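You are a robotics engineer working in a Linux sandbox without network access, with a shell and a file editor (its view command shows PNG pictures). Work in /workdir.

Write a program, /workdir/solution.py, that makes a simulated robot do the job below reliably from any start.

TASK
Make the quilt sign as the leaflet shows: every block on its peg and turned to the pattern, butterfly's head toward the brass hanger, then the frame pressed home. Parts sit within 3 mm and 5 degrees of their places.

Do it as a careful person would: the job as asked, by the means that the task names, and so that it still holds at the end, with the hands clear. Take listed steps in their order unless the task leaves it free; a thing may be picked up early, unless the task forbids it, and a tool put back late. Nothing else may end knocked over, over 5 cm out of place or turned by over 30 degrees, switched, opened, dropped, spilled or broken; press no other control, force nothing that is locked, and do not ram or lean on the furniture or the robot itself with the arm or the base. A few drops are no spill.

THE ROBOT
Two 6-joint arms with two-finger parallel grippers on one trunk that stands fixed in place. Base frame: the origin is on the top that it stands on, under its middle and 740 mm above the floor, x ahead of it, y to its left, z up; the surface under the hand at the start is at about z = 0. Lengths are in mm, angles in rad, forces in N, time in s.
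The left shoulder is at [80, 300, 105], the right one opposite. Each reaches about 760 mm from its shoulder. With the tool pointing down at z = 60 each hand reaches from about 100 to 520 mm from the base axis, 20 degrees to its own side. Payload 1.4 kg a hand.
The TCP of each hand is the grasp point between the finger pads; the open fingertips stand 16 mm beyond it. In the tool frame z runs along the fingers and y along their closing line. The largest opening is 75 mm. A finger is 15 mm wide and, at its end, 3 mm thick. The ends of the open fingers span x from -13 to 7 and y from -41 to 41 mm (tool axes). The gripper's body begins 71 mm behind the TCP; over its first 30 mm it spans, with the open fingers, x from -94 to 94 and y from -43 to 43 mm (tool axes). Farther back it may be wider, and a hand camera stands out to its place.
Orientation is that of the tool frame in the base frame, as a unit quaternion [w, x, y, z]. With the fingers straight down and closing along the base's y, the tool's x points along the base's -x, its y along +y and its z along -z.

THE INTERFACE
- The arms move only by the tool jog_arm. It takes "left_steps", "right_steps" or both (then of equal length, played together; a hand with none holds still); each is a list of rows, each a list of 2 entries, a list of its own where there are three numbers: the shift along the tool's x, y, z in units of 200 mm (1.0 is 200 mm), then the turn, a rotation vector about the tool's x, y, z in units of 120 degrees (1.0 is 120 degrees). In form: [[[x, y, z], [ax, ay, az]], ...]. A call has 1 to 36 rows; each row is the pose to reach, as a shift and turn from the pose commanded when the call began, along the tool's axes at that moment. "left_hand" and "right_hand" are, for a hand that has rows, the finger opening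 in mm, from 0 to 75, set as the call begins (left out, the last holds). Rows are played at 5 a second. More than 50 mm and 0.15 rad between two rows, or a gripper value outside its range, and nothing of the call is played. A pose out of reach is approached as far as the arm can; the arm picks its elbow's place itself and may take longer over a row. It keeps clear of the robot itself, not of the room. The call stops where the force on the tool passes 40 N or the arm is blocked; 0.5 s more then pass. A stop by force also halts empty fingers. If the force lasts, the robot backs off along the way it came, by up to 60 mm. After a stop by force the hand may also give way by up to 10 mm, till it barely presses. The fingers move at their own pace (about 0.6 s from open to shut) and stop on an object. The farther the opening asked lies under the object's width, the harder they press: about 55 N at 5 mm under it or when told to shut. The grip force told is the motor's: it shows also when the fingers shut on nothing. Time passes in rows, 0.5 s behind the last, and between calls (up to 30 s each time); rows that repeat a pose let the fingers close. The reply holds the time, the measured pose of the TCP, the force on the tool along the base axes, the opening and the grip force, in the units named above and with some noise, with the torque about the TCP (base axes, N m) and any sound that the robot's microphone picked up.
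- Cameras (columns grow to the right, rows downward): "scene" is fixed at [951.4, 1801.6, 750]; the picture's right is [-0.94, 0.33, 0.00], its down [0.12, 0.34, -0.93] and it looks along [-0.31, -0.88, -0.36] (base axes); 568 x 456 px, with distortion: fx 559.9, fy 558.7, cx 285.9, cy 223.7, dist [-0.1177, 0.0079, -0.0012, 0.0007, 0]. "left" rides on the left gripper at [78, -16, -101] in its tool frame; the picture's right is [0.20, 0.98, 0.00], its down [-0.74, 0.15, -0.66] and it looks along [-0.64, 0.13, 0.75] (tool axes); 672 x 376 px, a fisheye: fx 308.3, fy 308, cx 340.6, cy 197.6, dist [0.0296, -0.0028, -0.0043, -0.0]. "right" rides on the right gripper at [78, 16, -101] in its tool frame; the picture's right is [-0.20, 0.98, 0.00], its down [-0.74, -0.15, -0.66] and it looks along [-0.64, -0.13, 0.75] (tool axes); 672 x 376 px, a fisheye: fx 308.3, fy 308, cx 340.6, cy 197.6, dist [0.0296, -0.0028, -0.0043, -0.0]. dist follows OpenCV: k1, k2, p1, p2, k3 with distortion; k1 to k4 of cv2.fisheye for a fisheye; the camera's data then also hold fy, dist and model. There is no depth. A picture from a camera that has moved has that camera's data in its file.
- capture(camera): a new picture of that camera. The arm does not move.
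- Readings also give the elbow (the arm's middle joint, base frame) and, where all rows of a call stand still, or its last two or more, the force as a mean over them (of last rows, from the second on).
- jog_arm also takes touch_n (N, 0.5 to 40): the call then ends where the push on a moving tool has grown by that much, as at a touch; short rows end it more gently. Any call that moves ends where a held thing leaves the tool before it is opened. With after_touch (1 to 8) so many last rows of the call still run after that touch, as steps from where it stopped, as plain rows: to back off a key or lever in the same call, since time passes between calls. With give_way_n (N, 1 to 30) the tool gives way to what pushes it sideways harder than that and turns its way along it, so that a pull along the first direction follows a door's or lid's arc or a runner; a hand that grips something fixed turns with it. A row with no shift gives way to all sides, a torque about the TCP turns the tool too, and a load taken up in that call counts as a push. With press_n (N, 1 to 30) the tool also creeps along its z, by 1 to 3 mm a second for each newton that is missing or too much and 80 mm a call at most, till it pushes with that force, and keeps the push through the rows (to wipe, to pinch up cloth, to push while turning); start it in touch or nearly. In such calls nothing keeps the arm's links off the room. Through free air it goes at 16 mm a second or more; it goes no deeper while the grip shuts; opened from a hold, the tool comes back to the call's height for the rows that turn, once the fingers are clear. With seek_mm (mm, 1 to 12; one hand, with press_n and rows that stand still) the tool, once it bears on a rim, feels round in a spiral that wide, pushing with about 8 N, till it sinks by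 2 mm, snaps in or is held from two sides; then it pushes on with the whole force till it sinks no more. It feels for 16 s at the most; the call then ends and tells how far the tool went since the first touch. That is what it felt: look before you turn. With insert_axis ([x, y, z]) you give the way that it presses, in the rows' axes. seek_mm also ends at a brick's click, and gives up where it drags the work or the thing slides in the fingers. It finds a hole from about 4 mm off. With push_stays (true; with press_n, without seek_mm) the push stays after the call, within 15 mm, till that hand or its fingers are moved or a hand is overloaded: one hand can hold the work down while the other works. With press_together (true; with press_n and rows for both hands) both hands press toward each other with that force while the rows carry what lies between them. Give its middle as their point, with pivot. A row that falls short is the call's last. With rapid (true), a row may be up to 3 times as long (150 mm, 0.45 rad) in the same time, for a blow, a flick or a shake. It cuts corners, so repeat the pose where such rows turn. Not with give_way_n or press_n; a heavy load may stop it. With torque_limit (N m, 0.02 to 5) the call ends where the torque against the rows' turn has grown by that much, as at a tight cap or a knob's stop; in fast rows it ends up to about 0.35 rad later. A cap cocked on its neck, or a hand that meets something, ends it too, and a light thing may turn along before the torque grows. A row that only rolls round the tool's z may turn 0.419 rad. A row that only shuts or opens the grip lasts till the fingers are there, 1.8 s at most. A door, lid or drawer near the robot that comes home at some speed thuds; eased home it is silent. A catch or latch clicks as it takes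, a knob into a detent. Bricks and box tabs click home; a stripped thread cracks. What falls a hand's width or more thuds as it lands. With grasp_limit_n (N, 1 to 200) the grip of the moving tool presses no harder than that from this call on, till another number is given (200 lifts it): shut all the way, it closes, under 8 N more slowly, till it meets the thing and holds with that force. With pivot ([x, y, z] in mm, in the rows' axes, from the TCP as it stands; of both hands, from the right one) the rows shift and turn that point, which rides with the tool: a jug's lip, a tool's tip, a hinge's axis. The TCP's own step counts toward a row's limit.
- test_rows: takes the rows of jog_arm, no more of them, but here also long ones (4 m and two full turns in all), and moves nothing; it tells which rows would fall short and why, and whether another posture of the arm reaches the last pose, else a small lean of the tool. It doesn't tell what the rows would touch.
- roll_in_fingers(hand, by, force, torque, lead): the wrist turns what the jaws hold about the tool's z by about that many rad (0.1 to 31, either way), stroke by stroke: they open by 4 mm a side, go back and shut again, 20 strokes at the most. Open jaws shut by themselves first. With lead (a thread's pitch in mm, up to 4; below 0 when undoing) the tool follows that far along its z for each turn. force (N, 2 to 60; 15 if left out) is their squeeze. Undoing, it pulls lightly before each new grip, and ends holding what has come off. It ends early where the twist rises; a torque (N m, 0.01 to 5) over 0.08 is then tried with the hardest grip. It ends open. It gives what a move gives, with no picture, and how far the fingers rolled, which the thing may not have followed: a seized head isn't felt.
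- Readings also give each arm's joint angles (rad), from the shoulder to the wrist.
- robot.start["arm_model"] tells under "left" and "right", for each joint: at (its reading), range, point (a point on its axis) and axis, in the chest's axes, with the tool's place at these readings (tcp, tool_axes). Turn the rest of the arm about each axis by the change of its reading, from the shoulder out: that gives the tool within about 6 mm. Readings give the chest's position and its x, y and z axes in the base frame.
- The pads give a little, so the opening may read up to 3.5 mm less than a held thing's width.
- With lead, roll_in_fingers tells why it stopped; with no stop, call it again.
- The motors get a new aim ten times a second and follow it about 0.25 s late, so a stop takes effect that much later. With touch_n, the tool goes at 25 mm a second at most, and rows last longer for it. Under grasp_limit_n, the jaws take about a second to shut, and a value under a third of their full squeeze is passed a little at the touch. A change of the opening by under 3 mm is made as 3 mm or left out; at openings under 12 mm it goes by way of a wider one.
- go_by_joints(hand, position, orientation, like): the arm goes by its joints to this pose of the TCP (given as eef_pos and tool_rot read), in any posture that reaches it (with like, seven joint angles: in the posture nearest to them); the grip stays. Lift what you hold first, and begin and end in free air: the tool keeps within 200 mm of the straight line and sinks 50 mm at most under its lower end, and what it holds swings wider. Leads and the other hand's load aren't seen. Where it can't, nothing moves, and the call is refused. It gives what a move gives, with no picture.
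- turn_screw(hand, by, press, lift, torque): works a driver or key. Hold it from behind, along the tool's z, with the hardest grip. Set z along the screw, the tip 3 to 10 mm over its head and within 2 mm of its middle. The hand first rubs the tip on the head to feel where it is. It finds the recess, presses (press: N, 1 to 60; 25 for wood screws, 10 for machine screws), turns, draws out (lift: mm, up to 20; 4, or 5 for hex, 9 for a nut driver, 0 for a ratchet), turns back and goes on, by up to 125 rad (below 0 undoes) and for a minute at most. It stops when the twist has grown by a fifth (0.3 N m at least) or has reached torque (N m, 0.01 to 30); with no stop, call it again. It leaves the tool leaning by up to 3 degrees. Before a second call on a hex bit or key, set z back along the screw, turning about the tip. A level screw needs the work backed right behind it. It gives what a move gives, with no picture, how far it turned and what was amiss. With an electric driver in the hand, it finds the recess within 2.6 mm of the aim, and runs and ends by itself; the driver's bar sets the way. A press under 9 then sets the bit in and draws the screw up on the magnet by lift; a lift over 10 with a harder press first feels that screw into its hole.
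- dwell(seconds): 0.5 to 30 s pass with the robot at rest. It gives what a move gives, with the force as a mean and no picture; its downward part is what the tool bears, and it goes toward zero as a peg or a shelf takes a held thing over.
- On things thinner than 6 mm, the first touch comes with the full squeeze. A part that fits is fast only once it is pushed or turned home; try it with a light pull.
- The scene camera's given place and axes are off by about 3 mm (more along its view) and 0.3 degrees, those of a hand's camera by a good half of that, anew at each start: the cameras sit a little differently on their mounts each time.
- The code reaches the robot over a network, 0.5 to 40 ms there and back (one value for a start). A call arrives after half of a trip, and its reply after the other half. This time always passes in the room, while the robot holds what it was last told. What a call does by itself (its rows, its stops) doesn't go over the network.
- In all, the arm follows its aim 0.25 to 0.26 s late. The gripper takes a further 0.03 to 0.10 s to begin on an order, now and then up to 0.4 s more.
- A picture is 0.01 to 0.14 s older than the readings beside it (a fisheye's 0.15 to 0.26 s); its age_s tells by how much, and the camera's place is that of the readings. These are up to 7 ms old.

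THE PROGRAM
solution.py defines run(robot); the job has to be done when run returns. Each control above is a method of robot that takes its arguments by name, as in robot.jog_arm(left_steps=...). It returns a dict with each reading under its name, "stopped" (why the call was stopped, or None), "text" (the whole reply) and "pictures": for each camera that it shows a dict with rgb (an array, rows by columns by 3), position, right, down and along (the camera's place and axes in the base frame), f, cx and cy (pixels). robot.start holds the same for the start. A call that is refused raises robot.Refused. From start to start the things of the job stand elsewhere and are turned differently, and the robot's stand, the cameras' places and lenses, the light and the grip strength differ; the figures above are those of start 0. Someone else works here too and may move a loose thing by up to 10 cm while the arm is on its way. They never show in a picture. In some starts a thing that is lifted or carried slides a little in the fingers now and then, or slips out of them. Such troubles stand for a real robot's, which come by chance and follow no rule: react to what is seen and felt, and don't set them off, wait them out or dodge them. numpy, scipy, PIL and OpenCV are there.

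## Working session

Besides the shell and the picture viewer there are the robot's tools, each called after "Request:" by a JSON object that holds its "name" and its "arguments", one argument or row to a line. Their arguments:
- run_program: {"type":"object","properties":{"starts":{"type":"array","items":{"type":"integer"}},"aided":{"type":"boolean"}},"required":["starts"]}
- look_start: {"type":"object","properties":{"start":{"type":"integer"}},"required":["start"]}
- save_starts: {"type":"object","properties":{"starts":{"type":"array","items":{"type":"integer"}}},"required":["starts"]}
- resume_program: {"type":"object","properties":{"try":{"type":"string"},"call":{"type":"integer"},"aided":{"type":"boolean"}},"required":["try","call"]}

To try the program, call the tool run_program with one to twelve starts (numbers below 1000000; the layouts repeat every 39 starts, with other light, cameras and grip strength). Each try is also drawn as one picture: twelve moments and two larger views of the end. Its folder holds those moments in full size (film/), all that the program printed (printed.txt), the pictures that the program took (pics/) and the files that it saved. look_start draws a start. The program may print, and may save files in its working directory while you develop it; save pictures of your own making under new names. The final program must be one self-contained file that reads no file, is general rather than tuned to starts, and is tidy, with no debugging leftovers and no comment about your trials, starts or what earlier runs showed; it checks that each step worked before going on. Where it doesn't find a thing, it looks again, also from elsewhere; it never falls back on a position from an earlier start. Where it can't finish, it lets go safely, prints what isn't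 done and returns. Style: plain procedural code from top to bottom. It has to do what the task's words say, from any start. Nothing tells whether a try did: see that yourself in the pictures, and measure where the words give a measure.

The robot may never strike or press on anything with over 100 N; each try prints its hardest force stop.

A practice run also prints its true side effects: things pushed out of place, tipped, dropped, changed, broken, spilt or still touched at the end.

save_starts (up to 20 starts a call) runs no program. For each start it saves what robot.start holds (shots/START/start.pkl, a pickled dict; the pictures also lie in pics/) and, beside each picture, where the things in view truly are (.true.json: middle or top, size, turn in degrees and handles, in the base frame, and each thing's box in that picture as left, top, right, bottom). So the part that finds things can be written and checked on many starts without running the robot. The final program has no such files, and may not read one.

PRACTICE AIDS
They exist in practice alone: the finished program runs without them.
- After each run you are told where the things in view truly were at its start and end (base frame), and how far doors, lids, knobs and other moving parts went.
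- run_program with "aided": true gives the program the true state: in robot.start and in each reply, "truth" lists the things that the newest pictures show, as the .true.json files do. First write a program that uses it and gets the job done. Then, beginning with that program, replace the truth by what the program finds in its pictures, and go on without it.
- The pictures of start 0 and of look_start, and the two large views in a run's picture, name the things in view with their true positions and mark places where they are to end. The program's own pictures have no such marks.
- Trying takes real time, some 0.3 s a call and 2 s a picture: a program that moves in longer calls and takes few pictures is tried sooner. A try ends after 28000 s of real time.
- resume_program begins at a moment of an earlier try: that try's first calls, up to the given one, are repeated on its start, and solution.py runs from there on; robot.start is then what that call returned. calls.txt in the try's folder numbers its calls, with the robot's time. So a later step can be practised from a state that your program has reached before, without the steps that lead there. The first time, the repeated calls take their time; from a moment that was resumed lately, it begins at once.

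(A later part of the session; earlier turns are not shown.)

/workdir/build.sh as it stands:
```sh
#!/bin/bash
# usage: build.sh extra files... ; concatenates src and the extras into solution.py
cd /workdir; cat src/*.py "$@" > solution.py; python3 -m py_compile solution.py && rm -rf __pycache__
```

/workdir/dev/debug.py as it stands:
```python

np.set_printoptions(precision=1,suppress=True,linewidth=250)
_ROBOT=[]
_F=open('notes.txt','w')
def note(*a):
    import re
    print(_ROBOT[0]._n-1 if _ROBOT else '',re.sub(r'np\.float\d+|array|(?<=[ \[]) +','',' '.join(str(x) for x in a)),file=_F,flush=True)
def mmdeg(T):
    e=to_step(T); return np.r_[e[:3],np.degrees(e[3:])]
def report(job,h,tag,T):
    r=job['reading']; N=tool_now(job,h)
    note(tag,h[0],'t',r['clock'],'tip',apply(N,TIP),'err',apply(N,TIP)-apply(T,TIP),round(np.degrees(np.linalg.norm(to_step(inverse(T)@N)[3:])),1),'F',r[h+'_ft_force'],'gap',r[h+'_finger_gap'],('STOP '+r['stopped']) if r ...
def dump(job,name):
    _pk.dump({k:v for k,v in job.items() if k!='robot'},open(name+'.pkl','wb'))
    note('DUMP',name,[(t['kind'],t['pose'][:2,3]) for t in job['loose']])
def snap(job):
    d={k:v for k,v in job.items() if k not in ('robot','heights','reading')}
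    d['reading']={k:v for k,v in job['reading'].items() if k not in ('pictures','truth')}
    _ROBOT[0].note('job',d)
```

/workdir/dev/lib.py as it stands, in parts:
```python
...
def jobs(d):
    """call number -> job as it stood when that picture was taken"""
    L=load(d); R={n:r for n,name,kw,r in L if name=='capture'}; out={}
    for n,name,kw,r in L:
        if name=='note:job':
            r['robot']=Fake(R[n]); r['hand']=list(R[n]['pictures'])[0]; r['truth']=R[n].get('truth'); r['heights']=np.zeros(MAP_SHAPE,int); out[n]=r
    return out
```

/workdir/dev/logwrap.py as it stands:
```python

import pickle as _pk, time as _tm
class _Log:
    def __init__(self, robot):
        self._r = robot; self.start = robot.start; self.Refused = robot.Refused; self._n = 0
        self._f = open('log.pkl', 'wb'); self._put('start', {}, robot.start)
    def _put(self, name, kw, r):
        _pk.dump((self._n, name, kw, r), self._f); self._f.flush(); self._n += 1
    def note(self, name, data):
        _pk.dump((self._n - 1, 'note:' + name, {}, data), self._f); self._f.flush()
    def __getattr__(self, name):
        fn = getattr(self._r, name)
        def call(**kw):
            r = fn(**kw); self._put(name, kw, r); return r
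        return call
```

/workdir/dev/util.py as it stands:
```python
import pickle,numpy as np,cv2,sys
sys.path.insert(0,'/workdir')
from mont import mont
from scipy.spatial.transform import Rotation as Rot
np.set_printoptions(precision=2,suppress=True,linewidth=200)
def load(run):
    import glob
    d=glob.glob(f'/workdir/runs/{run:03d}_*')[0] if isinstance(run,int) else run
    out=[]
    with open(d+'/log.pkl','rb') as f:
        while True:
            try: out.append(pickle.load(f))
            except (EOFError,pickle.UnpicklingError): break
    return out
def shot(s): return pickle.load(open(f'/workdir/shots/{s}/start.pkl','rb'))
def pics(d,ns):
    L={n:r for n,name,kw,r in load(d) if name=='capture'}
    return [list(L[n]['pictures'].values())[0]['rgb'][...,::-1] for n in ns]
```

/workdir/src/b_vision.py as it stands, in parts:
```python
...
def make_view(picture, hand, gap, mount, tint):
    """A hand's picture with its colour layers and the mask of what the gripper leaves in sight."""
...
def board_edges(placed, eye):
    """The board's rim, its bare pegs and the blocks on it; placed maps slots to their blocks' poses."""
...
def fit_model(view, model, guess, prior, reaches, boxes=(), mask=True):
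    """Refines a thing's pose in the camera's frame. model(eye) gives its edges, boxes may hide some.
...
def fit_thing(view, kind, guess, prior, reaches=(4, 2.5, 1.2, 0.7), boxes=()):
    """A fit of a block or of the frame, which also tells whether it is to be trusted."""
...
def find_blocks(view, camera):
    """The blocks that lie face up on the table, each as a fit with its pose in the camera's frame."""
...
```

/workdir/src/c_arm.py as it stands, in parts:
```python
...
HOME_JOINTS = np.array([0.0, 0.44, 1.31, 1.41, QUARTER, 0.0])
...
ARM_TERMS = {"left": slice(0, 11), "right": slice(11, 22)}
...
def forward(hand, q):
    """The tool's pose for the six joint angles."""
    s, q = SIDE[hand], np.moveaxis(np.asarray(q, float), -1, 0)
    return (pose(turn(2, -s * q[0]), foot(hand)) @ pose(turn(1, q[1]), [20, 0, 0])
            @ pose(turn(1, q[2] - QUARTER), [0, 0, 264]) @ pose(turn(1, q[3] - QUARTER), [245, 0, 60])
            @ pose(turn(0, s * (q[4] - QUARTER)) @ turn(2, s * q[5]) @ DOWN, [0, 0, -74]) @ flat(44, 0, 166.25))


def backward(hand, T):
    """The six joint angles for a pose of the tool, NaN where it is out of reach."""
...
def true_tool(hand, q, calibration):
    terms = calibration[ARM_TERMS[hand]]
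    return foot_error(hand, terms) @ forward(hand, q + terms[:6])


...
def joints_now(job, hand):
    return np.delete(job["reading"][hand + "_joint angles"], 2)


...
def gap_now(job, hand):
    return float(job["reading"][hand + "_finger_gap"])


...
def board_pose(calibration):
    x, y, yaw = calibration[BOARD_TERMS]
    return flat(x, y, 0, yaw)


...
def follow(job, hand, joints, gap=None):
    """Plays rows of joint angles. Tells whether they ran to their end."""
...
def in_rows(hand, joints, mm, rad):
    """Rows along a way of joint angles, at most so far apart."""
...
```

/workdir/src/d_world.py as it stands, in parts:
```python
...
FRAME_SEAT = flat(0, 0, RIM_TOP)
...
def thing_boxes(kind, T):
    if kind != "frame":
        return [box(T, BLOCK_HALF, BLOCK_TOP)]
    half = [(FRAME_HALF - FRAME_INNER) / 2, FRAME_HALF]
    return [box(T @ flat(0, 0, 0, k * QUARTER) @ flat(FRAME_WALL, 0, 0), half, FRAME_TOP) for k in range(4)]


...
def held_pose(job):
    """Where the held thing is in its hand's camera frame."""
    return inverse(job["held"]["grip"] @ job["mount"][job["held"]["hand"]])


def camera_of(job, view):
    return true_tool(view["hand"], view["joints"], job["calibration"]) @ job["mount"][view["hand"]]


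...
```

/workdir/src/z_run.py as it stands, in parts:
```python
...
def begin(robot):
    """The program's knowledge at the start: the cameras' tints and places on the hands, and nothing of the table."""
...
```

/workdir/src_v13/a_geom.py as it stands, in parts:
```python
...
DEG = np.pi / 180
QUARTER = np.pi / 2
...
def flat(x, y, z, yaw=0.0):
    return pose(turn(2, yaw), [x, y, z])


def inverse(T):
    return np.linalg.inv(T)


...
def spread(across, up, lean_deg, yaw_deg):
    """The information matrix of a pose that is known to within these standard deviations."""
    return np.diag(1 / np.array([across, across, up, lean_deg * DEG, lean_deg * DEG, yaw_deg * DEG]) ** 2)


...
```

```bash
cd /workdir && awk '$1>=240 && $1<=341' runs/016_start16/notes.txt | grep -v "way cost" | cut -c1-210
```

```text
240  board right 0.87 249 True [-0.8 -0.8 -0.4 -0. -0.4 0.3]
240  check (-1, 1) [((1.0), 55, (1.0), ([0.5, -0.7, -0. , 0.2, 0.7, 0.2])), ((0.24), 14, (0.77), ([-0.2, 0.1, 5. , -0.9, -2.7, -0.9]))]
240  check (0, 1) [((0.8), 43, (1.0), ([0.2, 0.2, 0.5, 0.9, 0. , 0.4])), ((0.83), 45, (1.0), ([0.3, 0.2, 0.5, 1.1, -0. , 0.3]))]
240  check (1, 1) [((0.92), 48, (1.0), ([0.1, 0.3, -1.8, 0.2, 1.5, 0.7])), ((0.9), 47, (1.0), ([0.1, 0.2, -1.7, 0.2, 1.5, 0.7]))]
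240  check (-1, 0) [((0.87), 41, (1.0), ([0.5, 0. , 1. , -0.9, 3.3, -0.3])), ((0.39), 18, (1.0), ([0.3, 0.1, 6.8, -5.6, 1.6, -0.6]))]
240  check (0, 0) [((0.91), 70, (1.04), ([0.3, 0.5, -1.4, -0.8, 0. , -0.5])), ((0.71), 51, (0.9), ([0. , -0.1, 3.8, 1.1, 1.9, -0.4]))]
240  check (1, 0) [((0.89), 48, (1.0), ([0. , -0.1, 0.9, 0.8, 0.4, 0.4])), ((0.87), 47, (1.0), ([-0.1, -0. , 1.1, 0.8, 0.4, 0.4]))]
240  check (-1, -1) [((0.99), 54, (1.0), ([0.6, 0.3, -1.1, 0.6, 0.5, 0.2])), ((0.99), 54, (1.0), ([0.5, 0.3, -1. , 0.6, 0.5, 0.2]))]
240  check (0, -1) [((0.92), 37, (1.0), ([0.5, 0. , 1.6, 2.4, 1.8, -0.7])), ((0.63), 26, (1.0), ([0.4, -0. , 8.3, 1.4, 3. , -0.5]))]
240  check (1, -1) [((1.0), 21, 0.0, ([0. , 0.1, -1.2, -1. , 0.4, 1.2])), ((1.0), 21, 0.0, ([0.1, 0.1, -0.9, -1.2, 0.4, 1.3]))]
241 travel r t 552.4 tip [306.1 -101.4 103.4] err [2. -1.3 -1.6] 0.9 F [2.5, 2.0, 0.3] gap 74.9 
242  board right 0.81 243 True [-1.3 1.2 0.7 0.4 0.3 0.4]
242  check (1, -1) [((0.99), 52, (1.0), ([0.4, 0.1, -0.4, 0.4, 0.7, 1.1])), ((0.99), 52, (1.0), ([0.3, 0.1, -0.3, 0.4, 0.7, 1.1]))]
242 DUMP blocks [('frame', ([600.2, -30.8])), ('red', ([372.2, -133.1])), ('blue', ([364.3, -44.8]))]
242 SLOT frame
242 PLAN frame right True 3.7 [600.2 -30.8] [304.1 -100.1] 0.0 False
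243 travel r t 555.4 tip [524.3 -57.2 83.3] err [20.3 17.7 7.3] 7.2 F [-11.9, -8.2, -6.8] gap 43.8 
243 CAUGHT
245  board right 0.21 43 False [-1.2 -2.4 -5.6 -4.1 -3.1 0.2]
246 travel r t 562.8 tip [600.4 -27.9 109.8] err [0.2 2.9 4.8] 0.8 F [-10.4, -5.6, -4.7] gap 74.9 
247  board right 0.0 0 False [0. 0. 0. 0. -0. -0.]
247 PLAN frame right True 5.6 [610.8 -28.3] [304.1 -100.1] 29.999999999999993 False
248 travel r t 565.6 tip [559.5 31.7 87.7] err [5.5 -0.2 11.7] 2.1 F [-10.3, -7.5, -4.2] gap 43.8 
249  board right 0.0 0 False [0. 0. -0. -0. -0. 0.]
250 travel r t 567.6 tip [560.7 -69.3 78.9] err [-4.1 -2.4 -26.1] 4.2 F [10.8, 4.5, 1.9] gap 74.9 
251  board right 0.0 0 False [0. 0. 0. 0. 0. 0.]
251  MISSING frame 0 []
252 travel r t 570.4 tip [550.7 -28.6 108.7] err [-0. -0.3 3.7] 0.7 F [-4.3, -3.7, -1.9] gap 74.9 
253  board right 0.0 0 False [0. 0. 0. -0. 0. 0.]
253 PLAN frame right True 6.2 [604.2 -29.2] [304.1 -100.1] 29.999999999999993 False
254 travel r t 574.0 tip [534.9 17.9 82.8] err [2.9 0.8 6.8] 1.5 F [0.1, 0.5, 0.5] gap 43.8 
255  board right 0.0 0 False [0. 0. 0. -0. -0. -0.]
256 move r t 578.4 tip [529.6 16.8 49.3] err [-1.9 -0.7 -0.7] 0.4 F [-2.5, -3.1, -1.4] gap 43.8 
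257 move r t 582.3 tip [532.8 17.7 19.2] err [1.4 0.1 1.2] 0.5 F [0.8, -0.2, 0.3] gap 43.8 
258  board right 0.0 0 False [0. 0. 0. 0. 0. -0.]
259 fingers r t 584.2 tip [532.8 17.7 19.2] err [0. 0. 0.] 0.0 F [0.5, -0.2, 0.1] gap 43.8 
260 rise r t 586.6 tip [534.2 19. 93.4] err [1.4 1.3 9.2] 1.4 F [-4.8, -2.4, -2.1] gap 43.8 
261  board right 0.0 0 False [0. 0. 0. 0. -0. -0.]
261 PLAN frame right True 6.8 [604.2 -27.3] [304.1 -100.1] 19.999999999999993 False
262 travel r t 589.1 tip [514.6 3. 83. ] err [1.9 0.7 7. ] 1.7 F [-10.7, -8.3, -4.5] gap 43.8 
263  board right 0.0 0 False [0. 0. 0. -0. -0. -0.]
264 travel r t 591.3 tip [554.9 -67.5 91. ] err [-3.4 -1.6 -14. ] 3.1 F [9.7, 4.0, 2.3] gap 74.9 
265  board right 0.0 0 False [0. 0. 0. 0. 0. 0.]
265  MISSING frame 0 []
266 travel r t 596.1 tip [203. -440.7 136.6] err [1.6 0.7 -3.4] 1.0 F [0.1, 2.1, -1.7] gap 74.9 
267 travel l t 600.6 tip [559.5 11.7 109.9] err [1.2 0.4 4.9] 1.0 F [-7.9, 4.0, -2.8] gap 75.0 
268  board left 0.0 0 False [0. 0. 0. -0. 0. 0.]
268 PLAN frame right True 5.7 [601.8 -33.8] [304.1 -100.1] 29.999999999999993 False
269 travel l t 606.1 tip [206.8 443.7 137. ] err [5.3 2.3 -3. ] 1.1 F [2.0, 0.6, 1.7] gap 75.0 
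270 travel r t 610.3 tip [549.4 -76.7 87.3] err [14.9 12.2 11.3] 6.2 F [-11.1, -8.1, -5.0] gap 43.8 
270 CAUGHT
272  board right 0.0 0 False [0. -0. 0. -0. -0. 0.]
273 travel r t 619.3 tip [604.4 -34.3 112.3] err [2.7 -0.5 7.3] 1.0 F [-11.1, -6.4, -4.9] gap 74.9 
274  board right 0.0 0 False [0. 0. 0. -0. 0. -0.]
274  MISSING frame 2 [((0.89), 117, ([616.7, -21.1, 24.2, 0.8, -3.5, 40.4]))]
274 PLAN frame right True 5.6 [616.7 -21.1] [304.1 -100.1] 29.999999999999993 True
275 travel r t 622.8 tip [556. 33.4 107.7] err [-2.4 -4.6 8.2] 1.2 F [-9.5, -7.1, -4.1] gap 43.8 
275 RESYNC
277  board right 0.0 0 False [0. 0. 0. 0. 0. 0.]
278 move r t 625.5 tip [546.7 31.3 25.8] err [-17.9 -14.3 -44.8] 7.7 F [7.6, 5.2, -0.7] gap 43.8 STOP stopped in row 5 (right hand): the force on the tool passed its limit at 40 N (the readings are from after t
279 fingers r t 626.9 tip [550.2 34.5 34. ] err [0. 0. 0.] 0.0 F [7.8, 5.5, 2.4] gap 43.8 ['stops so far: 1, the hardest at 40 N']
280 rise r t 629.6 tip [527.1 18.8 110. ] err [-23.1 -15.8 11. ] 2.2 F [5.1, 3.1, 1.5] gap 43.8 ['stops so far: 1, the hardest at 40 N']
281  board right 0.0 0 False [0. 0. 0. -0. 0. 0.]
281 PLAN frame right True 8.7 [610.7 -25.9] [304.1 -100.1] 29.999999999999993 False
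282 travel r t 633.3 tip [623.1 -120.8 91.4] err [2.1 1.5 15.4] 2.4 F [4.4, 1.5, 2.1] gap 43.8 ['stops so far: 1, the hardest at 40 N']
283  board right 0.0 0 False [0. 0. 0. 0. -0. 0.]
284 move r t 637.6 tip [636.1 -116.2 69.4] err [5.1 5.7 19.4] 3.1 F [2.7, 1.4, 1.4] gap 43.8 ['stops so far: 1, the hardest at 40 N']
285 move r t 641.6 tip [633. -122. 51.] err [2. -0.1 1. ] 0.6 F [-7.3, -2.4, -1.5] gap 43.8 ['stops so far: 1, the hardest at 40 N']
286 move r t 645.5 tip [631.7 -121.7 14.7] err [0.7 0.2 -3.3] 0.3 F [3.6, 1.2, -1.2] gap 43.8 ['stops so far: 1, the hardest at 40 N']
287 move r t 649.1 tip [634. -121.1 26.1] err [3. 0.8 8.1] 1.0 F [2.0, 0.3, 0.8] gap 43.8 ['stops so far: 1, the hardest at 40 N']
288 move r t 652.6 tip [629.1 -121.5 12.5] err [-1.9 0.4 -5.5] 0.7 F [3.8, 1.0, 0.5] gap 43.8 ['stops so far: 1, the hardest at 40 N']
289  board right 0.0 0 False [-0. 0. 0. -0. -0. 0.]
290 fingers r t 654.2 tip [629.1 -121.5 12.5] err [0. 0. 0.] 0.0 F [3.7, 1.4, 1.1] gap 43.8 ['stops so far: 1, the hardest at 40 N']
291 rise r t 656.6 tip [617.8 -124.9 81.8] err [-11.2 -3.5 4.2] 0.6 F [-11.3, -2.8, -3.8] gap 43.8 ['stops so far: 1, the hardest at 40 N']
292  board right 0.0 0 False [0. 0. 0. -0. 0. 0.]
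293 travel r t 658.5 tip [565.2 -62.1 96.8] err [0.5 2.4 -8.2] 1.7 F [10.6, 3.3, 2.0] gap 74.9 ['stops so far: 1, the hardest at 40 N']
294  board right 0.0 0 False [0. 0. 0. -0. -0. -0.]
294  MISSING frame 0 []
295 travel r t 661.3 tip [554.5 -21.4 129.7] err [3.8 4.5 24.7] 4.4 F [-2.7, -2.8, -0.3] gap 74.9 ['stops so far: 1, the hardest at 40 N']
296  board right 0.0 0 False [0. 0. 0. 0. -0. 0.]
296 PLAN frame right True 7.0 [603.4 -28.1] [304.1 -100.1] 0.0 False
297 travel r t 667.5 tip [523.2 -32.6 99.1] err [32.1 20.5 23.1] 11.0 F [-6.1, -5.3, -5.0] gap 43.8 ['stops so far: 1, the hardest at 40 N']
297 RESYNC
299  board right 0.88 272 False [-4.8 2.6 5.1 -0.6 -0.2 0.4]
300 move r t 672.2 tip [567.8 1.8 39.5] err [59.4 42.5 -10.5] 15.3 F [1.9, 1.3, -0.9] gap 43.8 STOP stopped in row 12 (right hand): the force on the tool passed its limit at 40 N (the readings are from after th
301 fingers r t 673.5 tip [563.7 -2.6 33.8] err [0. 0. 0.] 0.0 F [7.1, 5.5, 1.1] gap 43.8 ['stops so far: 2, the hardest at 40 N']
302 rise r t 676.1 tip [561.3 -1.4 107.5] err [-2.4 1.3 8.8] 6.5 F [-7.8, -5.0, -7.2] gap 43.8 ['stops so far: 2, the hardest at 40 N']
303  board right 0.57 103 False [-5.6 11.4 12.1 -0.8 -3.4 2.9]
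304 travel r t 680.5 tip [556. -70.4 109. ] err [-1.5 -3.7 4. ] 1.8 F [7.2, 3.1, 2.6] gap 74.9 ['stops so far: 2, the hardest at 40 N']
304 RESYNC
306  board right 0.0 0 False [0. 0. 0. 0. 0. 0.]
306 PLAN frame right True 7.0 [603.8 -29.5] [304.1 -100.1] 19.999999999999993 False
307 travel r t 686.0 tip [555.5 -44.8 89.5] err [43.6 26.1 13.5] 12.4 F [-10.6, -8.3, -7.3] gap 43.8 ['stops so far: 2, the hardest at 40 N']
307 CAUGHT
309  board right 0.0 0 False [-0. 0. 0. -0. 0. -0.]
310 move r t 696.6 tip [558.2 -45.8 49.4] err [35. 20.4 -0.6] 8.7 F [8.1, 4.1, 0.0] gap 43.8 ['stops so far: 2, the hardest at 40 N']
311 fingers r t 698.0 tip [558.2 -45.8 49.4] err [0. 0. 0.] 0.0 F [7.8, 3.8, 0.6] gap 43.8 ['stops so far: 2, the hardest at 40 N']
312 rise r t 700.7 tip [543.4 -53.1 116. ] err [-14.9 -7.3 1.6] 4.0 F [7.5, 3.4, 2.7] gap 43.8 ['stops so far: 2, the hardest at 40 N']
313  board right 0.87 50 True [-3.2 4.7 2. 0.5 -1.2 0.3]
313 PLAN frame right True 7.4 [601. -24.9] [304.1 -100.1] 29.999999999999993 False
314 travel r t 703.9 tip [534.3 -49.4 83.5] err [20.6 14.9 7.5] 7.0 F [-4.1, -5.2, -3.0] gap 43.8 ['stops so far: 2, the hardest at 40 N']
314 RESYNC
316  board right 0.85 43 False [-5.4 7.3 2.1 1.3 0. 0.7]
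317 move r t 706.7 tip [572. -24.6 45.8] err [42. 32.4 -4.2] 12.4 F [-4.9, -4.2, -3.9] gap 43.8 STOP stopped in row 5 (right hand): the force on the tool passed its limit at 40 N (the readings are from after th
318 fingers r t 708.0 tip [565.6 -29.4 31. ] err [0. 0. 0.] 0.0 F [-3.0, -1.7, -4.0] gap 43.8 ['stops so far: 3, the hardest at 40 N']
319 rise r t 710.2 tip [571.7 -22.8 92.7] err [6.1 6.6 -3.3] 7.3 F [-1.4, -1.6, -2.0] gap 43.8 STOP stopped in row 9 (right hand): the force on the tool passed its limit at 40 N (the readings are from after the
320  board right 0.74 14 False [-0.4 7.4 6.2 1.8 -1. 1.2]
320 PLAN frame left True 8.5 [609.4 -23.7] [304.1 -100.1] 29.999999999999993 False
321 travel r t 716.5 tip [202.8 -450.6 154.9] err [1.3 -9.2 14.9] 1.9 F [2.0, -2.3, 2.9] gap 74.9 ['stops so far: 4, the hardest at 40 N']
321 RESYNC
323 travel l t 721.9 tip [515.4 -33.8 84.6] err [0.8 5.4 8.6] 1.4 F [-6.8, 4.3, -2.8] gap 44.0 ['stops so far: 4, the hardest at 40 N']
323 RESYNC
325  board left 0.87 27 False [-2.9 -0.1 1.7 1.1 -0.5 -0.3]
326 move l t 727.1 tip [504.7 -49. 46. ] err [0. 0.2 -4. ] 0.3 F [3.5, -1.0, 0.1] gap 44.0 ['stops so far: 4, the hardest at 40 N']
327 move l t 731.1 tip [504.4 -48. 19.9] err [-0.2 1.2 1.9] 0.2 F [4.1, -3.3, 0.7] gap 44.0 ['stops so far: 4, the hardest at 40 N']
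328  board left 0.96 53 True [-1.9 0.2 0.9 0.5 -0.8 -0.1]
328  pregrasp [1.5 0.2] [601. -33.7 0.5]
329 fingers l t 733.1 tip [505.2 -47. 18.7] err [0. 0. 0.] 0.0 F [3.3, -1.6, 1.5] gap 21.4 ['stops so far: 4, the hardest at 40 N']
330 rise l t 735.3 tip [497.5 -41.9 60.2] err [-7.7 5.1 -8.5] 2.3 F [-7.2, 4.4, -4.8] gap 21.4 ['stops so far: 4, the hardest at 40 N']
331  grip 0.6 81 None False [-0. -0.8 0.9 -0.7 -0.3 -0.6]
331  board left 0.95 68 True [-0.7 1.8 0.7 0.7 0. -0.3]
332 move l t 738.1 tip [505. -48. 19.2] err [-1. 0.3 0.6] 0.4 F [0.2, 0.1, 1.0] gap 21.4 ['stops so far: 4, the hardest at 40 N']
333 fingers l t 739.7 tip [506. -48.8 19.1] err [0. 0. 0.] 0.0 F [2.8, -0.8, 1.1] gap 44.5 ['stops so far: 4, the hardest at 40 N']
334 rise l t 742.0 tip [506.8 -49. 90.1] err [0.8 -0.2 6. ] 1.0 F [-5.2, 3.2, -3.0] gap 44.5 ['stops so far: 4, the hardest at 40 N']
335  board left 0.93 32 False [-2.7 1.3 0.3 0.7 0.1 -0.8]
335 PLAN frame right True 6.1 [600.1 -32.2] [304.2 -100.3] 19.999999999999993 False
336 travel l t 748.5 tip [206.2 441.9 140.8] err [4.8 0.5 0.8] 0.8 F [2.1, 0.7, 1.1] gap 74.6 ['stops so far: 4, the hardest at 40 N']
337 travel r t 752.5 tip [554.7 -72.5 91.9] err [30.5 19.5 15.9] 9.5 F [-10.1, -6.2, -5.2] gap 43.8 ['stops so far: 4, the hardest at 40 N']
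337 RESYNC
339  board right 0.8 8 False [-0. 2. -0.7 -0.2 0.2 0.8]
340 travel r t 757.8 tip [205.9 -445.7 139.5] err [4.4 -4.3 -0.5] 1.4 F [3.5, -2.3, 2.3] gap 74.9 ['stops so far: 4, the hardest at 40 N']
```

```bash
cd /workdir/dev && cat > q6.py <<'E'
from lib import *
L={n:(name,kw,r) for n,name,kw,r in load('/workdir/runs/016_start16') if name in('jog_arm','go_by_joints')}
for n in (297,298,300,301,302,307,308,310,314,315,317,319,337,338):
    name,kw,r=L[n]
    print(n,name,kw.get('like') and np.round(kw['like'],2),' | '.join(l for l in r['text'].split('\n') if not l.startswith(('left','chest','right_finger','right_tool','right joints allow','right_elbow'))))
E
python3 q6.py | cut -c1-700; ls /workdir/runs/016_start16 /workdir/runs/016_start16/film
```

```text
297 jog_arm None clock: 667.5 | right_eef_pos: [513.1, -25.6, 124.1] | right_ft_force: [-6.1, -5.3, -5.0] | right_mean force: [-7.73, -5.6, -4.82] | right_wrist_torque: [0.38, -0.55, -0.01] | right_joint angles: [0.632, 0.857, 0.0, 0.648, 1.354, 1.583, -1.587] | stops so far: 1, the hardest at 40 N
298 go_by_joints [ 0.63  0.91  0.    0.63  1.52  1.57 -1.59] clock: 668.3 | right_eef_pos: [511.7, -26.0, 108.4] | right_ft_force: [-4.2, -3.6, -2.8] | right_wrist_torque: [0.36, -0.57, 0.0] | right_joint angles: [0.632, 0.883, 0.0, 0.654, 1.356, 1.581, -1.587] | stops so far: 1, the hardest at 40 N
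300 jog_arm None clock: 672.2 | right_eef_pos: [555.6, 8.3, 64.6] | right_ft_force: [1.9, 1.3, -0.9] | right_wrist_torque: [0.04, -0.07, 0.01] | right_joint angles: [0.634, 1.075, 0.0, 0.499, 1.21, 1.576, -1.59] | stops so far: 2, the hardest at 40 N | stopped in row 12 (right hand): the force on the tool passed its limit at 40 N (the readings are from after the stop); the commanded pose is now the measured one
301 jog_arm None clock: 673.5 | right_eef_pos: [551.9, 5.0, 59.5] | right_ft_force: [7.1, 5.5, 1.1] | right_mean force: [6.85, 5.21, 0.92] | right_wrist_torque: [0.02, -0.05, -0.03] | right_joint angles: [0.632, 1.082, 0.0, 0.501, 1.23, 1.576, -1.59] | stops so far: 2, the hardest at 40 N
302 jog_arm None clock: 676.1 | right_eef_pos: [547.5, 3.7, 133.8] | right_ft_force: [-7.8, -5.0, -7.2] | right_mean force: [-5.1, -4.0, -5.54] | right_wrist_torque: [0.45, -0.69, 0.02] | right_joint angles: [0.635, 0.948, 0.0, 0.49, 1.262, 1.576, -1.59] | stops so far: 2, the hardest at 40 N
307 jog_arm None clock: 686.0 | right_eef_pos: [544.1, -28.8, 114.2] | right_ft_force: [-10.6, -8.3, -7.3] | right_mean force: [-7.32, -5.87, -5.83] | right_wrist_torque: [0.52, -0.91, 0.0] | right_joint angles: [0.538, 0.935, 0.0, 0.541, 1.293, 1.915, 1.436] | stops so far: 2, the hardest at 40 N
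308 jog_arm None clock: 689.5 | right_eef_pos: [544.7, -62.0, 128.6] | right_ft_force: [5.7, 3.7, 3.3] | right_wrist_torque: [-0.01, 0.09, -0.05] | right_joint angles: [0.421, 0.564, 0.0, 1.216, 0.635, 1.414, -0.159] | stops so far: 2, the hardest at 40 N
310 jog_arm None clock: 696.6 | right_eef_pos: [547.9, -28.7, 72.8] | right_ft_force: [8.1, 4.1, 0.0] | right_wrist_torque: [0.34, -0.5, 0.04] | right_joint angles: [0.536, 1.03, 0.0, 0.511, 1.295, 1.92, 1.443] | stops so far: 2, the hardest at 40 N
314 jog_arm None clock: 703.9 | right_eef_pos: [523.4, -28.2, 108.0] | right_ft_force: [-4.1, -5.2, -3.0] | right_mean force: [-1.16, -2.12, -1.07] | right_wrist_torque: [0.32, -0.43, 0.05] | right_joint angles: [0.616, 0.923, 0.0, 0.588, 1.349, 2.1, 1.504] | stops so far: 2, the hardest at 40 N
315 go_by_joints [0.62 0.97 0.   0.52 1.5  2.11 1.52] clock: 704.7 | right_eef_pos: [532.8, -21.5, 107.7] | right_ft_force: [-10.1, -10.5, -8.0] | right_wrist_torque: [0.5, -0.66, 0.02] | right_joint angles: [0.616, 0.946, 0.0, 0.553, 1.321, 2.1, 1.504] | stops so far: 2, the hardest at 40 N
317 jog_arm None clock: 706.7 | right_eef_pos: [559.0, -4.0, 71.6] | right_ft_force: [-4.9, -4.2, -3.9] | right_wrist_torque: [0.05, -0.13, -0.08] | right_joint angles: [0.627, 1.065, 0.0, 0.499, 1.216, 2.14, 1.531] | stops so far: 3, the hardest at 40 N | stopped in row 5 (right hand): the force on the tool passed its limit at 40 N (the readings are from after the stop); the commanded pose is now the measured one
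319 jog_arm None clock: 710.2 | right_eef_pos: [557.2, -3.0, 119.6] | right_ft_force: [-1.4, -1.6, -2.0] | right_mean force: [-23.31, -20.19, -17.73] | right_wrist_torque: [0.05, -0.11, -0.02] | right_joint angles: [0.628, 0.984, 0.0, 0.483, 1.236, 2.136, 1.531] | stops so far: 4, the hardest at 40 N | stopped in row 9 (right hand): the force on the tool passed its limit at 40 N (the readings are from after the stop); the commanded pose is now the measured one
337 jog_arm None clock: 752.5 | right_eef_pos: [545.6, -55.2, 117.5] | right_ft_force: [-10.1, -6.2, -5.2] | right_mean force: [-4.03, -2.65, -2.72] | right_wrist_torque: [0.36, -0.57, -0.04] | right_joint angles: [0.499, 0.939, 0.0, 0.508, 1.354, 1.93, 1.4] | stops so far: 4, the hardest at 40 N
338 go_by_joints [0.49 0.97 0.   0.49 1.5  1.93 1.4 ] clock: 753.3 | right_eef_pos: [558.0, -49.5, 117.9] | right_ft_force: [-12.2, -7.9, -7.6] | right_wrist_torque: [0.54, -0.9, 0.0] | right_joint angles: [0.499, 0.937, 0.0, 0.527, 1.283, 1.93, 1.4] | stops so far: 4, the hardest at 40 N
/workdir/runs/016_start16:
blocks.pkl
calls.txt
film
film.png
log.pkl
notes.txt
pics
printed.txt
solution.py
survey.pkl

/workdir/runs/016_start16/film:
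00_0s.png
01_26s.png
02_60s.png
03_109s.png
04_144s.png
05_182s.png
06_228s.png
07_284s.png
08_360s.png
09_511s.png
10_633s.png
11_758s.png
```

View /workdir/runs/016_start16/film.png

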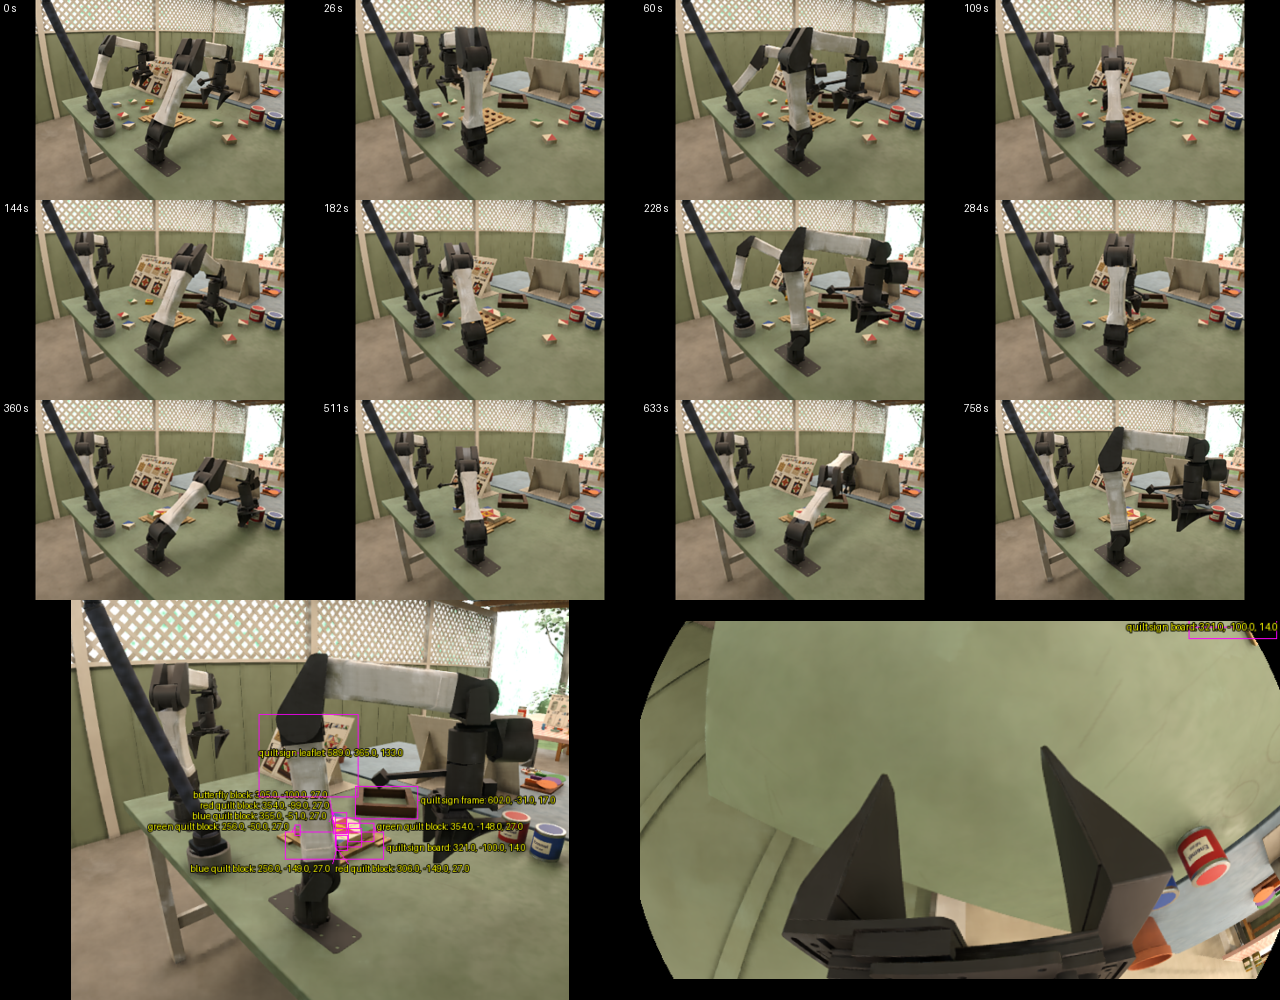

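```bash
cd /workdir && cat > dev/x5.py <<'E'

def run(robot):
    robot=_Log(robot); _ROBOT.append(robot)
    job=begin(robot)
    def rep(tag,hand,q):
        r=job['reading']; m=joints_now(job,hand)
        note(tag,hand[0],'cmd',(q*100).round(),'err',((m-q)*100).round(),'F',np.round(r[hand+'_ft_force']),'M',np.round(np.array(r[hand+'_wrist_torque'])*100),np.round(r[hand+'_eef_pos']),r['stopped'])
    hand='right'
    for q0,q1 in ((0.6,0.5),(0.6,0.9),(0.0,0.5)):
        for q2 in (1.0,0.8,0.65,0.5):
            for q3 in (1.2,1.35,1.5):
                q=np.array([q0,q1 if q2<0.9 else min(q1,0.7),q2,q3,QUARTER,0.0])
                follow(job,hand,np.vstack([in_rows(hand,[job['command'][hand],q],25,0.1),[q]*6])); rep('a',hand,q)
                if q3==1.5:
                    job['reading']=robot.dwell(seconds=3); rep('  dwell',hand,q)
E
./build.sh dev/logwrap.py dev/debug.py dev/x5.py
```

```text
(no output)
```

Request:
{"name": "run_program", "arguments": {
  "starts": [16],
  "aided": true
}}

```text
start 16: the program ran to its end; ended at 132 s after 50 calls; force stops 0; side effects: none; picture: runs/017_start16/film.png
truly, at the start (base frame, mm): blue quilt block middle [194.0, 245.0, 10.0], turned 176.0 degrees; red quilt block middle [290.0, 72.0, 10.0], turned 46.0 degrees; green quilt block middle [300.0, 223.0, 10.0], turned 83.0 degrees; red quilt block middle [553.0, -405.0, 10.0], turned -68.0 degrees; butterfly block middle [382.0, 148.0, 10.0], turned -49.0 degrees; red quilt block middle [367.0, -427.0, 10.0], turned -123.0 degrees; green quilt block middle [456.0, -308.0, 10.0], turned -7.0 degrees; red quilt block middle [143.0, 79.0, 10.0], turned 91.0 degrees; blue quilt block middle [111.0, -33.0, 10.0], turned 18.0 degrees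; quilt sign frame middle [602.0, -31.0, 17.0], turned -49.0 degrees; quilt sign leaflet middle [589.0, 365.0, 133.0], turned -90.0 degrees; quilt sign board middle [321.0, -100.0, 14.0], turned -90.0 degrees; red enamel paint can middle [660.0, -430.0, 37.0], turned -91.0 degrees; blue enamel paint can middle [640.0, -525.0, 37.0], turned -103.0 degrees; green enamel paint can middle [665.0, -620.0, 37.0], turned -74.0 degrees
truly, at the end (base frame, mm): blue quilt block middle [194.0, 245.0, 10.0], turned 176.0 degrees; red quilt block middle [290.0, 72.0, 10.0], turned 46.0 degrees; green quilt block middle [300.0, 223.0, 10.0], turned 83.0 degrees; red quilt block middle [553.0, -405.0, 10.0], turned -68.0 degrees; butterfly block middle [382.0, 148.0, 10.0], turned -49.0 degrees; red quilt block middle [367.0, -427.0, 10.0], turned -123.0 degrees; green quilt block middle [456.0, -308.0, 10.0], turned -7.0 degrees; red quilt block middle [143.0, 79.0, 10.0], turned 91.0 degrees; blue quilt block middle [111.0, -33.0, 10.0], turned 18.0 degrees; quilt sign frame middle [602.0, -31.0, 17.0], turned -49.0 degrees; quilt sign leaflet middle [589.0, 365.0, 133.0], turned -90.0 degrees; red enamel paint can middle [660.0, -430.0, 37.0], turned -91.0 degrees; blue enamel paint can middle [640.0, -525.0, 37.0], turned -103.0 degrees; quilt sign board middle [321.0, -100.0, 14.0], turned -90.0 degrees; green enamel paint can middle [665.0, -620.0, 37.0], turned -74.0 degrees
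```

```bash
cd /workdir && cat runs/017_start16/notes.txt | cut -c1-200
```

```text
3 a r cmd [60. 50. 100. 120. 157. 0.] err [-0. -2. 1. 0. -0. 1.] F [-5. -3. -3.] M [2. -1. -5.] [427. -48. 180.] None
4 a r cmd [60. 50. 100. 135. 157. 0.] err [0. -0. -1. -0. -0. 0.] F [-4. -2. -4.] M [7. -3. -6.] [402. -64. 174.] None
5 a r cmd [60. 50. 100. 150. 157. 0.] err [0. -0. -1. -5. -1. 0.] F [-2. -2. -2.] M [15. -20. -1.] [382. -78. 172.] None
6  dwell r cmd [60. 50. 100. 150. 157. 0.] err [-0. -0. -1. -5. -0. 0.] F [-2. -2. -2.] M [19. -20. -1.] [383. -78. 172.] None
7 a r cmd [60. 50. 80. 120. 157. 0.] err [0. -1. 0. 2. 0. 0.] F [-2. -2. -1.] M [-1. -1. 4.] [448. -35. 242.] None
8 a r cmd [60. 50. 80. 135. 157. 0.] err [0. -1. 1. -1. 0. 0.] F [-3. -3. -5.] M [6. -3. 5.] [424. -50. 228.] None
9 a r cmd [60. 50. 80. 150. 157. 0.] err [0. -0. 1. -7. -0. 0.] F [2. 1. 2.] M [16. -21. 2.] [407. -62. 220.] None
10  dwell r cmd [60. 50. 80. 150. 157. 0.] err [0. -0. 1. -7. -0. 0.] F [1. 2. 1.] M [20. -20. 5.] [407. -62. 220.] None
11 a r cmd [60. 50. 65. 120. 157. 0.] err [0. 0. -3. 3. 1. 0.] F [1. 1. 2.] M [-8. 1. 1.] [458. -28. 297.] None
12 a r cmd [60. 50. 65. 135. 157. 0.] err [0. 0. -1. -0. 0. 0.] F [-2. -1. -2.] M [2. -6. 2.] [435. -42. 274.] None
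13 a r cmd [60. 50. 65. 150. 157. 0.] err [0. 0. 1. -9. 0. 0.] F [1. 0. -2.] M [22. -36. 1.] [423. -51. 262.] None
14  dwell r cmd [60. 50. 65. 150. 157. 0.] err [0. 0. 1. -9. 0. 0.] F [1. 0. -2.] M [24. -30. 1.] [423. -51. 262.] None
15 a r cmd [60. 50. 50. 120. 157. 0.] err [0. 1. -0. 2. 1. -0.] F [-2. -1. -3.] M [-5. 0. 1.] [464. -24. 336.] None
16 a r cmd [60. 50. 50. 135. 157. 0.] err [-0. -1. 3. -2. 0. 0.] F [-1. -1. -3.] M [-1. 1. -1.] [442. -39. 315.] None
17 a r cmd [60. 50. 50. 150. 157. 0.] err [-0. 1. -2. -13. -0. 0.] F [-1. -1. -3.] M [35. -53. 0.] [438. -42. 320.] None
18  dwell r cmd [60. 50. 50. 150. 157. 0.] err [-0. 1. -2. -13. -0. 0.] F [-1. 0. -1.] M [35. -55. -2.] [438. -42. 319.] None
19 a r cmd [60. 70. 100. 120. 157. 0.] err [-0. -0. -3. 2. -0. 0.] F [1. 1. 1.] M [-1. 5. 0.] [437. -42. 100.] None
20 a r cmd [60. 70. 100. 135. 157. 0.] err [0. 0. -2. -0. -1. 0.] F [-0. -1. 0.] M [5. -3. -3.] [408. -60. 96.] None
21 a r cmd [60. 70. 100. 150. 157. 0.] err [0. 0. -1. -7. -0. -0.] F [-1. -1. -2.] M [26. -33. 3.] [392. -71. 97.] None
22  dwell r cmd [60. 70. 100. 150. 157. 0.] err [0. 0. -1. -7. -0. -0.] F [-2. -1. -3.] M [25. -32. 1.] [392. -71. 97.] None
23 a r cmd [60. 90. 80. 120. 157. 0.] err [0. -3. 3. -1. -0. 0.] F [-6. -5. -2.] M [2. -1. 0.] [463. -24. 58.] None
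24 a r cmd [60. 90. 80. 135. 157. 0.] err [0. -1. -0. -1. -0. 0.] F [-0. -0. 0.] M [0. 1. -1.] [437. -40. 57.] None
25 a r cmd [60. 90. 80. 150. 157. 0.] err [0. -1. 2. -11. -0. -0.] F [-4. -4. -4.] M [34. -43. 1.] [425. -49. 54.] None
26  dwell r cmd [60. 90. 80. 150. 157. 0.] err [0. -1. 2. -11. -0. -0.] F [-5. -3. -3.] M [30. -43. 0.] [425. -49. 55.] None
27 a r cmd [60. 90. 65. 120. 157. 0.] err [0. -2. 4. -0. 0. 0.] F [-2. -1. -1.] M [0. 6. 2.] [486. -10. 93.] None
28 a r cmd [60. 90. 65. 135. 157. 0.] err [-0. -1. 3. -2. 0. 0.] F [4. 4. 1.] M [-2. 2. 3.] [460. -27. 85.] None
29 a r cmd [60. 90. 65. 150. 157. 0.] err [-0. -1. 2. -14. -0. 0.] F [-5. -2. -4.] M [39. -56. 1.] [457. -29. 91.] None
30  dwell r cmd [60. 90. 65. 150. 157. 0.] err [-0. -1. 2. -14. -0. 0.] F [-5. -3. -4.] M [39. -55. -1.] [457. -29. 91.] None
31 a r cmd [60. 90. 50. 120. 157. 0.] err [-0. -1. 0. -1. 0. 0.] F [-9. -6. -4.] M [3. -8. 1.] [511. 6. 149.] None
32 a r cmd [60. 90. 50. 135. 157. 0.] err [-1. -1. 2. -7. 0. -0.] F [-7. -5. -5.] M [17. -29. -3.] [494. -6. 136.] None
33 a r cmd [60. 90. 50. 150. 157. 0.] err [-0. -0. 4. -18. -0. -0.] F [6. 5. 1.] M [38. -59. -1.] [481. -12. 123.] None
34  dwell r cmd [60. 90. 50. 150. 157. 0.] err [-0. -0. 4. -18. -0. -0.] F [6. 4. 0.] M [41. -62. 1.] [481. -12. 123.] None
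35 a r cmd [0. 50. 100. 120. 157. 0.] err [-0. 1. 1. 1. 0. -1.] F [6. -0. 3.] M [-3. 2. -2.] [508. -302. 172.] None
36 a r cmd [0. 50. 100. 135. 157. 0.] err [-0. 1. 0. -1. 0. -0.] F [1. 0. 0.] M [-2. -9. 1.] [476. -301. 166.] None
37 a r cmd [0. 50. 100. 150. 157. 0.] err [0. 1. 0. -6. 0. -0.] F [-0. 0. -3.] M [-2. -24. 3.] [451. -301. 165.] None
38  dwell r cmd [0. 50. 100. 150. 157. 0.] err [0. 1. 0. -6. 0. -0.] F [-0. -0. -2.] M [-2. -25. 2.] [451. -301. 165.] None
39 a r cmd [0. 50. 80. 120. 157. 0.] err [0. -1. 1. 2. 0. -0.] F [-4. 0. -2.] M [5. 5. 1.] [530. -300. 240.] None
40 a r cmd [0. 50. 80. 135. 157. 0.] err [0. -0. 1. -1. 0. -0.] F [-3. -0. -2.] M [-4. -8. 3.] [502. -300. 227.] None
41 a r cmd [0. 50. 80. 150. 157. 0.] err [0. -0. 0. -8. 0. -0.] F [-2. 0. -4.] M [-3. -37. 4.] [483. -300. 223.] None
42  dwell r cmd [0. 50. 80. 150. 157. 0.] err [0. -0. 0. -8. 0. -0.] F [-3. -0. -3.] M [-2. -37. 1.] [483. -300. 223.] None
43 a r cmd [0. 50. 65. 120. 157. 0.] err [-0. 0. -2. 1. -0. -0.] F [-3. 0. -3.] M [4. -2. -1.] [545. -300. 294.] None
44 a r cmd [0. 50. 65. 135. 157. 0.] err [-0. 1. -0. -1. -0. -0.] F [1. 1. 0.] M [1. -6. 0.] [517. -301. 272.] None
45 a r cmd [0. 50. 65. 150. 157. 0.] err [0. 1. -0. -10. 0. -0.] F [2. -0. 0.] M [2. -46. 3.] [504. -300. 265.] None
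46  dwell r cmd [0. 50. 65. 150. 157. 0.] err [0. 1. -0. -10. 0. -0.] F [3. -1. -0.] M [-2. -47. 2.] [504. -300. 265.] None
47 a r cmd [0. 50. 50. 120. 157. 0.] err [0. -4. 6. -3. -0. 0.] F [-6. -0. -7.] M [2. -4. 3.] [545. -299. 344.] None
48 a r cmd [0. 50. 50. 135. 157. 0.] err [0. -3. 4. -3. 0. -0.] F [-4. -0. -4.] M [-5. -8. 0.] [518. -300. 324.] None
49 a r cmd [0. 50. 50. 150. 157. 0.] err [0. 1. -3. -15. 0. -0.] F [-5. -1. -8.] M [-5. -88. 2.] [523. -300. 326.] None
50  dwell r cmd [0. 50. 50. 150. 157. 0.] err [0. 1. -3. -15. 0. -0.] F [-6. 0. -8.] M [-4. -86. 1.] [523. -300. 326.] None
```

```bash
cd /workdir/dev && cat > q7.py <<'E'
from lib import *
J=jobs('/workdir/runs/016_start16'); cal=J[242]['calibration']; h='right'; terms=cal[ARM_TERMS[h]]
print(np.degrees(terms[:6]),terms[6:9],np.degrees(terms[9:]),(forward(h,HOME_JOINTS)-forward(h,HOME_JOINTS+terms[:6]))[:3,3])
def jac(h,q):
    T=forward(h,q); out=[]
    for d in np.eye(6)*1e-6:
        T2=forward(h,q+d); out.append(np.r_[(T2-T)[:3,3]/1000,Rotation.from_matrix(T2[:3,:3]@T[:3,:3].T).as_rotvec()]/1e-6)
    return np.array(out).T
for n,name,kw,r in load('/workdir/runs/017_start16'):
    if name=='dwell':
        q=np.delete(r['right_joint angles'],2); T=true_tool(h,q,cal)
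        sh=(forward(h,HOME_JOINTS)-forward(h,HOME_JOINTS+terms[:6]))[:3,3]+terms[6:9]
        Jq=jac(h,q); o=[]
        for lam in (0,0.01,0.02,0.04):
            dq=Jq.T@np.linalg.solve(Jq@Jq.T+lam**2*np.eye(6),np.r_[sh/1000,0,0,0]); o.append((q+terms[:6]+dq)[3])
        print(q,backward(h,T),np.array(o))
E
python3 q7.py
cat > collect.py <<'E'
from lib import *
import os
for d in sys.argv[1:]:
    out=[]; J=jobs('/workdir/runs/'+d)
    for n,job in J.items():
        h=job['hand']; job.setdefault('missing',None)
        v=make_view(job['robot'].r['pictures'][h],h,gap_now(job,h),job['mount'][h],job['tint'][h]); v.update(hand=h,joints=joints_now(job,h)); cam=camera_of(job,v)
        tr=job['truth'] or []; rec=dict(n=n,h=h,q=v['joints'],mount=job['mount'][h],held=job['held'] and job['held']['kind'],fits=[],cal=job['calibration'])
        hiding=thing_boxes(job['held']['kind'],held_pose(job)) if job['held'] else []
        if job['board_found']:
            guess=inverse(cam)@board_pose(job['calibration'])
            if job['frame_on']: hiding=thing_boxes('frame',guess@FRAME_SEAT)
            f=fit_model(v,lambda eye:board_edges(job['placed'],eye),guess,spread(5,4,1.5,2),(6,4,2.5,1.2,0.7),hiding)
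            if f['share']>0.8 and f['count']>=60: f['kind']='board'; f['range']=np.linalg.norm(f['pose'][:3,3]); rec['fits'].append(f)
        for f in find_blocks(v,cam):
            T=cam@f['pose']; c=[t for t in tr if f['kind'] in t['name'] and 'block' in t['name'] and np.hypot(*(np.array(t['centre'][:2])-T[:2,3]))<30 and t['centre'][2]==10]
            if c and f['range']<260: f['true']=flat(c[0]['centre'][0],c[0]['centre'][1],0,c[0]['yaw']*DEG); rec['fits'].append(f)
        for t in tr:
            if 'frame' in t['name'] and t['centre'][2] in (17,18) and not (job['held'] and job['held']['kind']=='frame'):
                W=flat(t['centre'][0],t['centre'][1],0,t['yaw']*DEG)
                if np.linalg.norm((inverse(cam)@W)[:3,3])<260:
                    fs=[fit_thing(v,'frame',inverse(cam)@flat(x,y,z)@W,spread(10,10,2,3),(10,7,4,2.5,1.2,0.7)) for x,y,z in ((0,0,0),(10,0,0),(-10,0,0),(0,10,0),(0,-10,0),(8,0,10),(0,0,10))]
                    f=max(fs,key=merit)
                    if f['good'] and f['share']>0.8: f['true']=W; rec['fits'].append(f)
        out.append(rec)
    pickle.dump(out,open(f'/tmp/col_{d}.pkl','wb')); print(d,len(out),sum(len(r['fits']) for r in out),flush=True)
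E
(python3 collect.py 016_start16 016_start17 016_start2 013_start0 013_start7 & python3 collect.py 016_start8 016_start14 013_start1 013_start4; wait)
```

```text
[-0.45  0.5   1.62  3.85 -0.65 -3.61] [ 0.36 -0.91 -4.62] [ 0.11 -1.09] [22.09  3.32  4.04]
[0.6  0.5  0.99 1.45 1.57 0.  ] [ 0.57  0.6   0.84  1.58  1.56 -0.08] [1.57 1.57 1.56 1.55]
[0.6  0.5  0.81 1.43 1.57 0.  ] [ 0.57  0.63  0.61  1.59  1.56 -0.08] [1.56 1.56 1.55 1.53]
[0.6  0.5  0.66 1.41 1.57 0.  ] [ 0.57   nan   nan   nan  1.56 -0.08] [1.57 1.56 1.55 1.51]
[0.6  0.51 0.48 1.37 1.57 0.  ] [ 0.57   nan   nan   nan  1.55 -0.08] [1.59 1.57 1.52 1.46]
[ 0.6   0.7   0.99  1.43  1.57 -0.  ] [ 0.57  0.81  0.81  1.58  1.56 -0.08] [1.57 1.57 1.56 1.55]
[ 0.6   0.89  0.82  1.39  1.57 -0.  ] [ 0.57  1.06  0.52  1.61  1.57 -0.08] [1.56 1.56 1.55 1.52]
[0.6  0.89 0.67 1.36 1.57 0.  ] [ 0.57   nan   nan   nan  1.56 -0.08] [1.57 1.56 1.54 1.49]
[ 0.6   0.9   0.54  1.32  1.57 -0.  ] [ 0.57   nan   nan   nan  1.56 -0.09] [1.59 1.57 1.53 1.45]
[ 0.    0.51  1.    1.44  1.57 -0.  ] [-0.    0.62  0.83  1.58  1.56 -0.06] [1.57 1.57 1.56 1.55]
[ 0.    0.5   0.8   1.42  1.57 -0.  ] [-0.    0.65  0.56  1.6   1.56 -0.06] [1.57 1.56 1.55 1.53]
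[ 0.    0.51  0.65  1.4   1.57 -0.  ] [-0.     nan   nan   nan  1.56 -0.06] [1.57 1.57 1.55 1.51]
[ 0.    0.51  0.47  1.35  1.57 -0.  ] [-0.     nan   nan   nan  1.56 -0.06] [1.6  1.56 1.5  1.43]
016_start8 107 115
016_start16 115 111
016_start14 103 125
016_start17 87 103
016_start2 93 104
013_start1 182 180
013_start4 139 205
013_start0 217 225
013_start7 157 208
```

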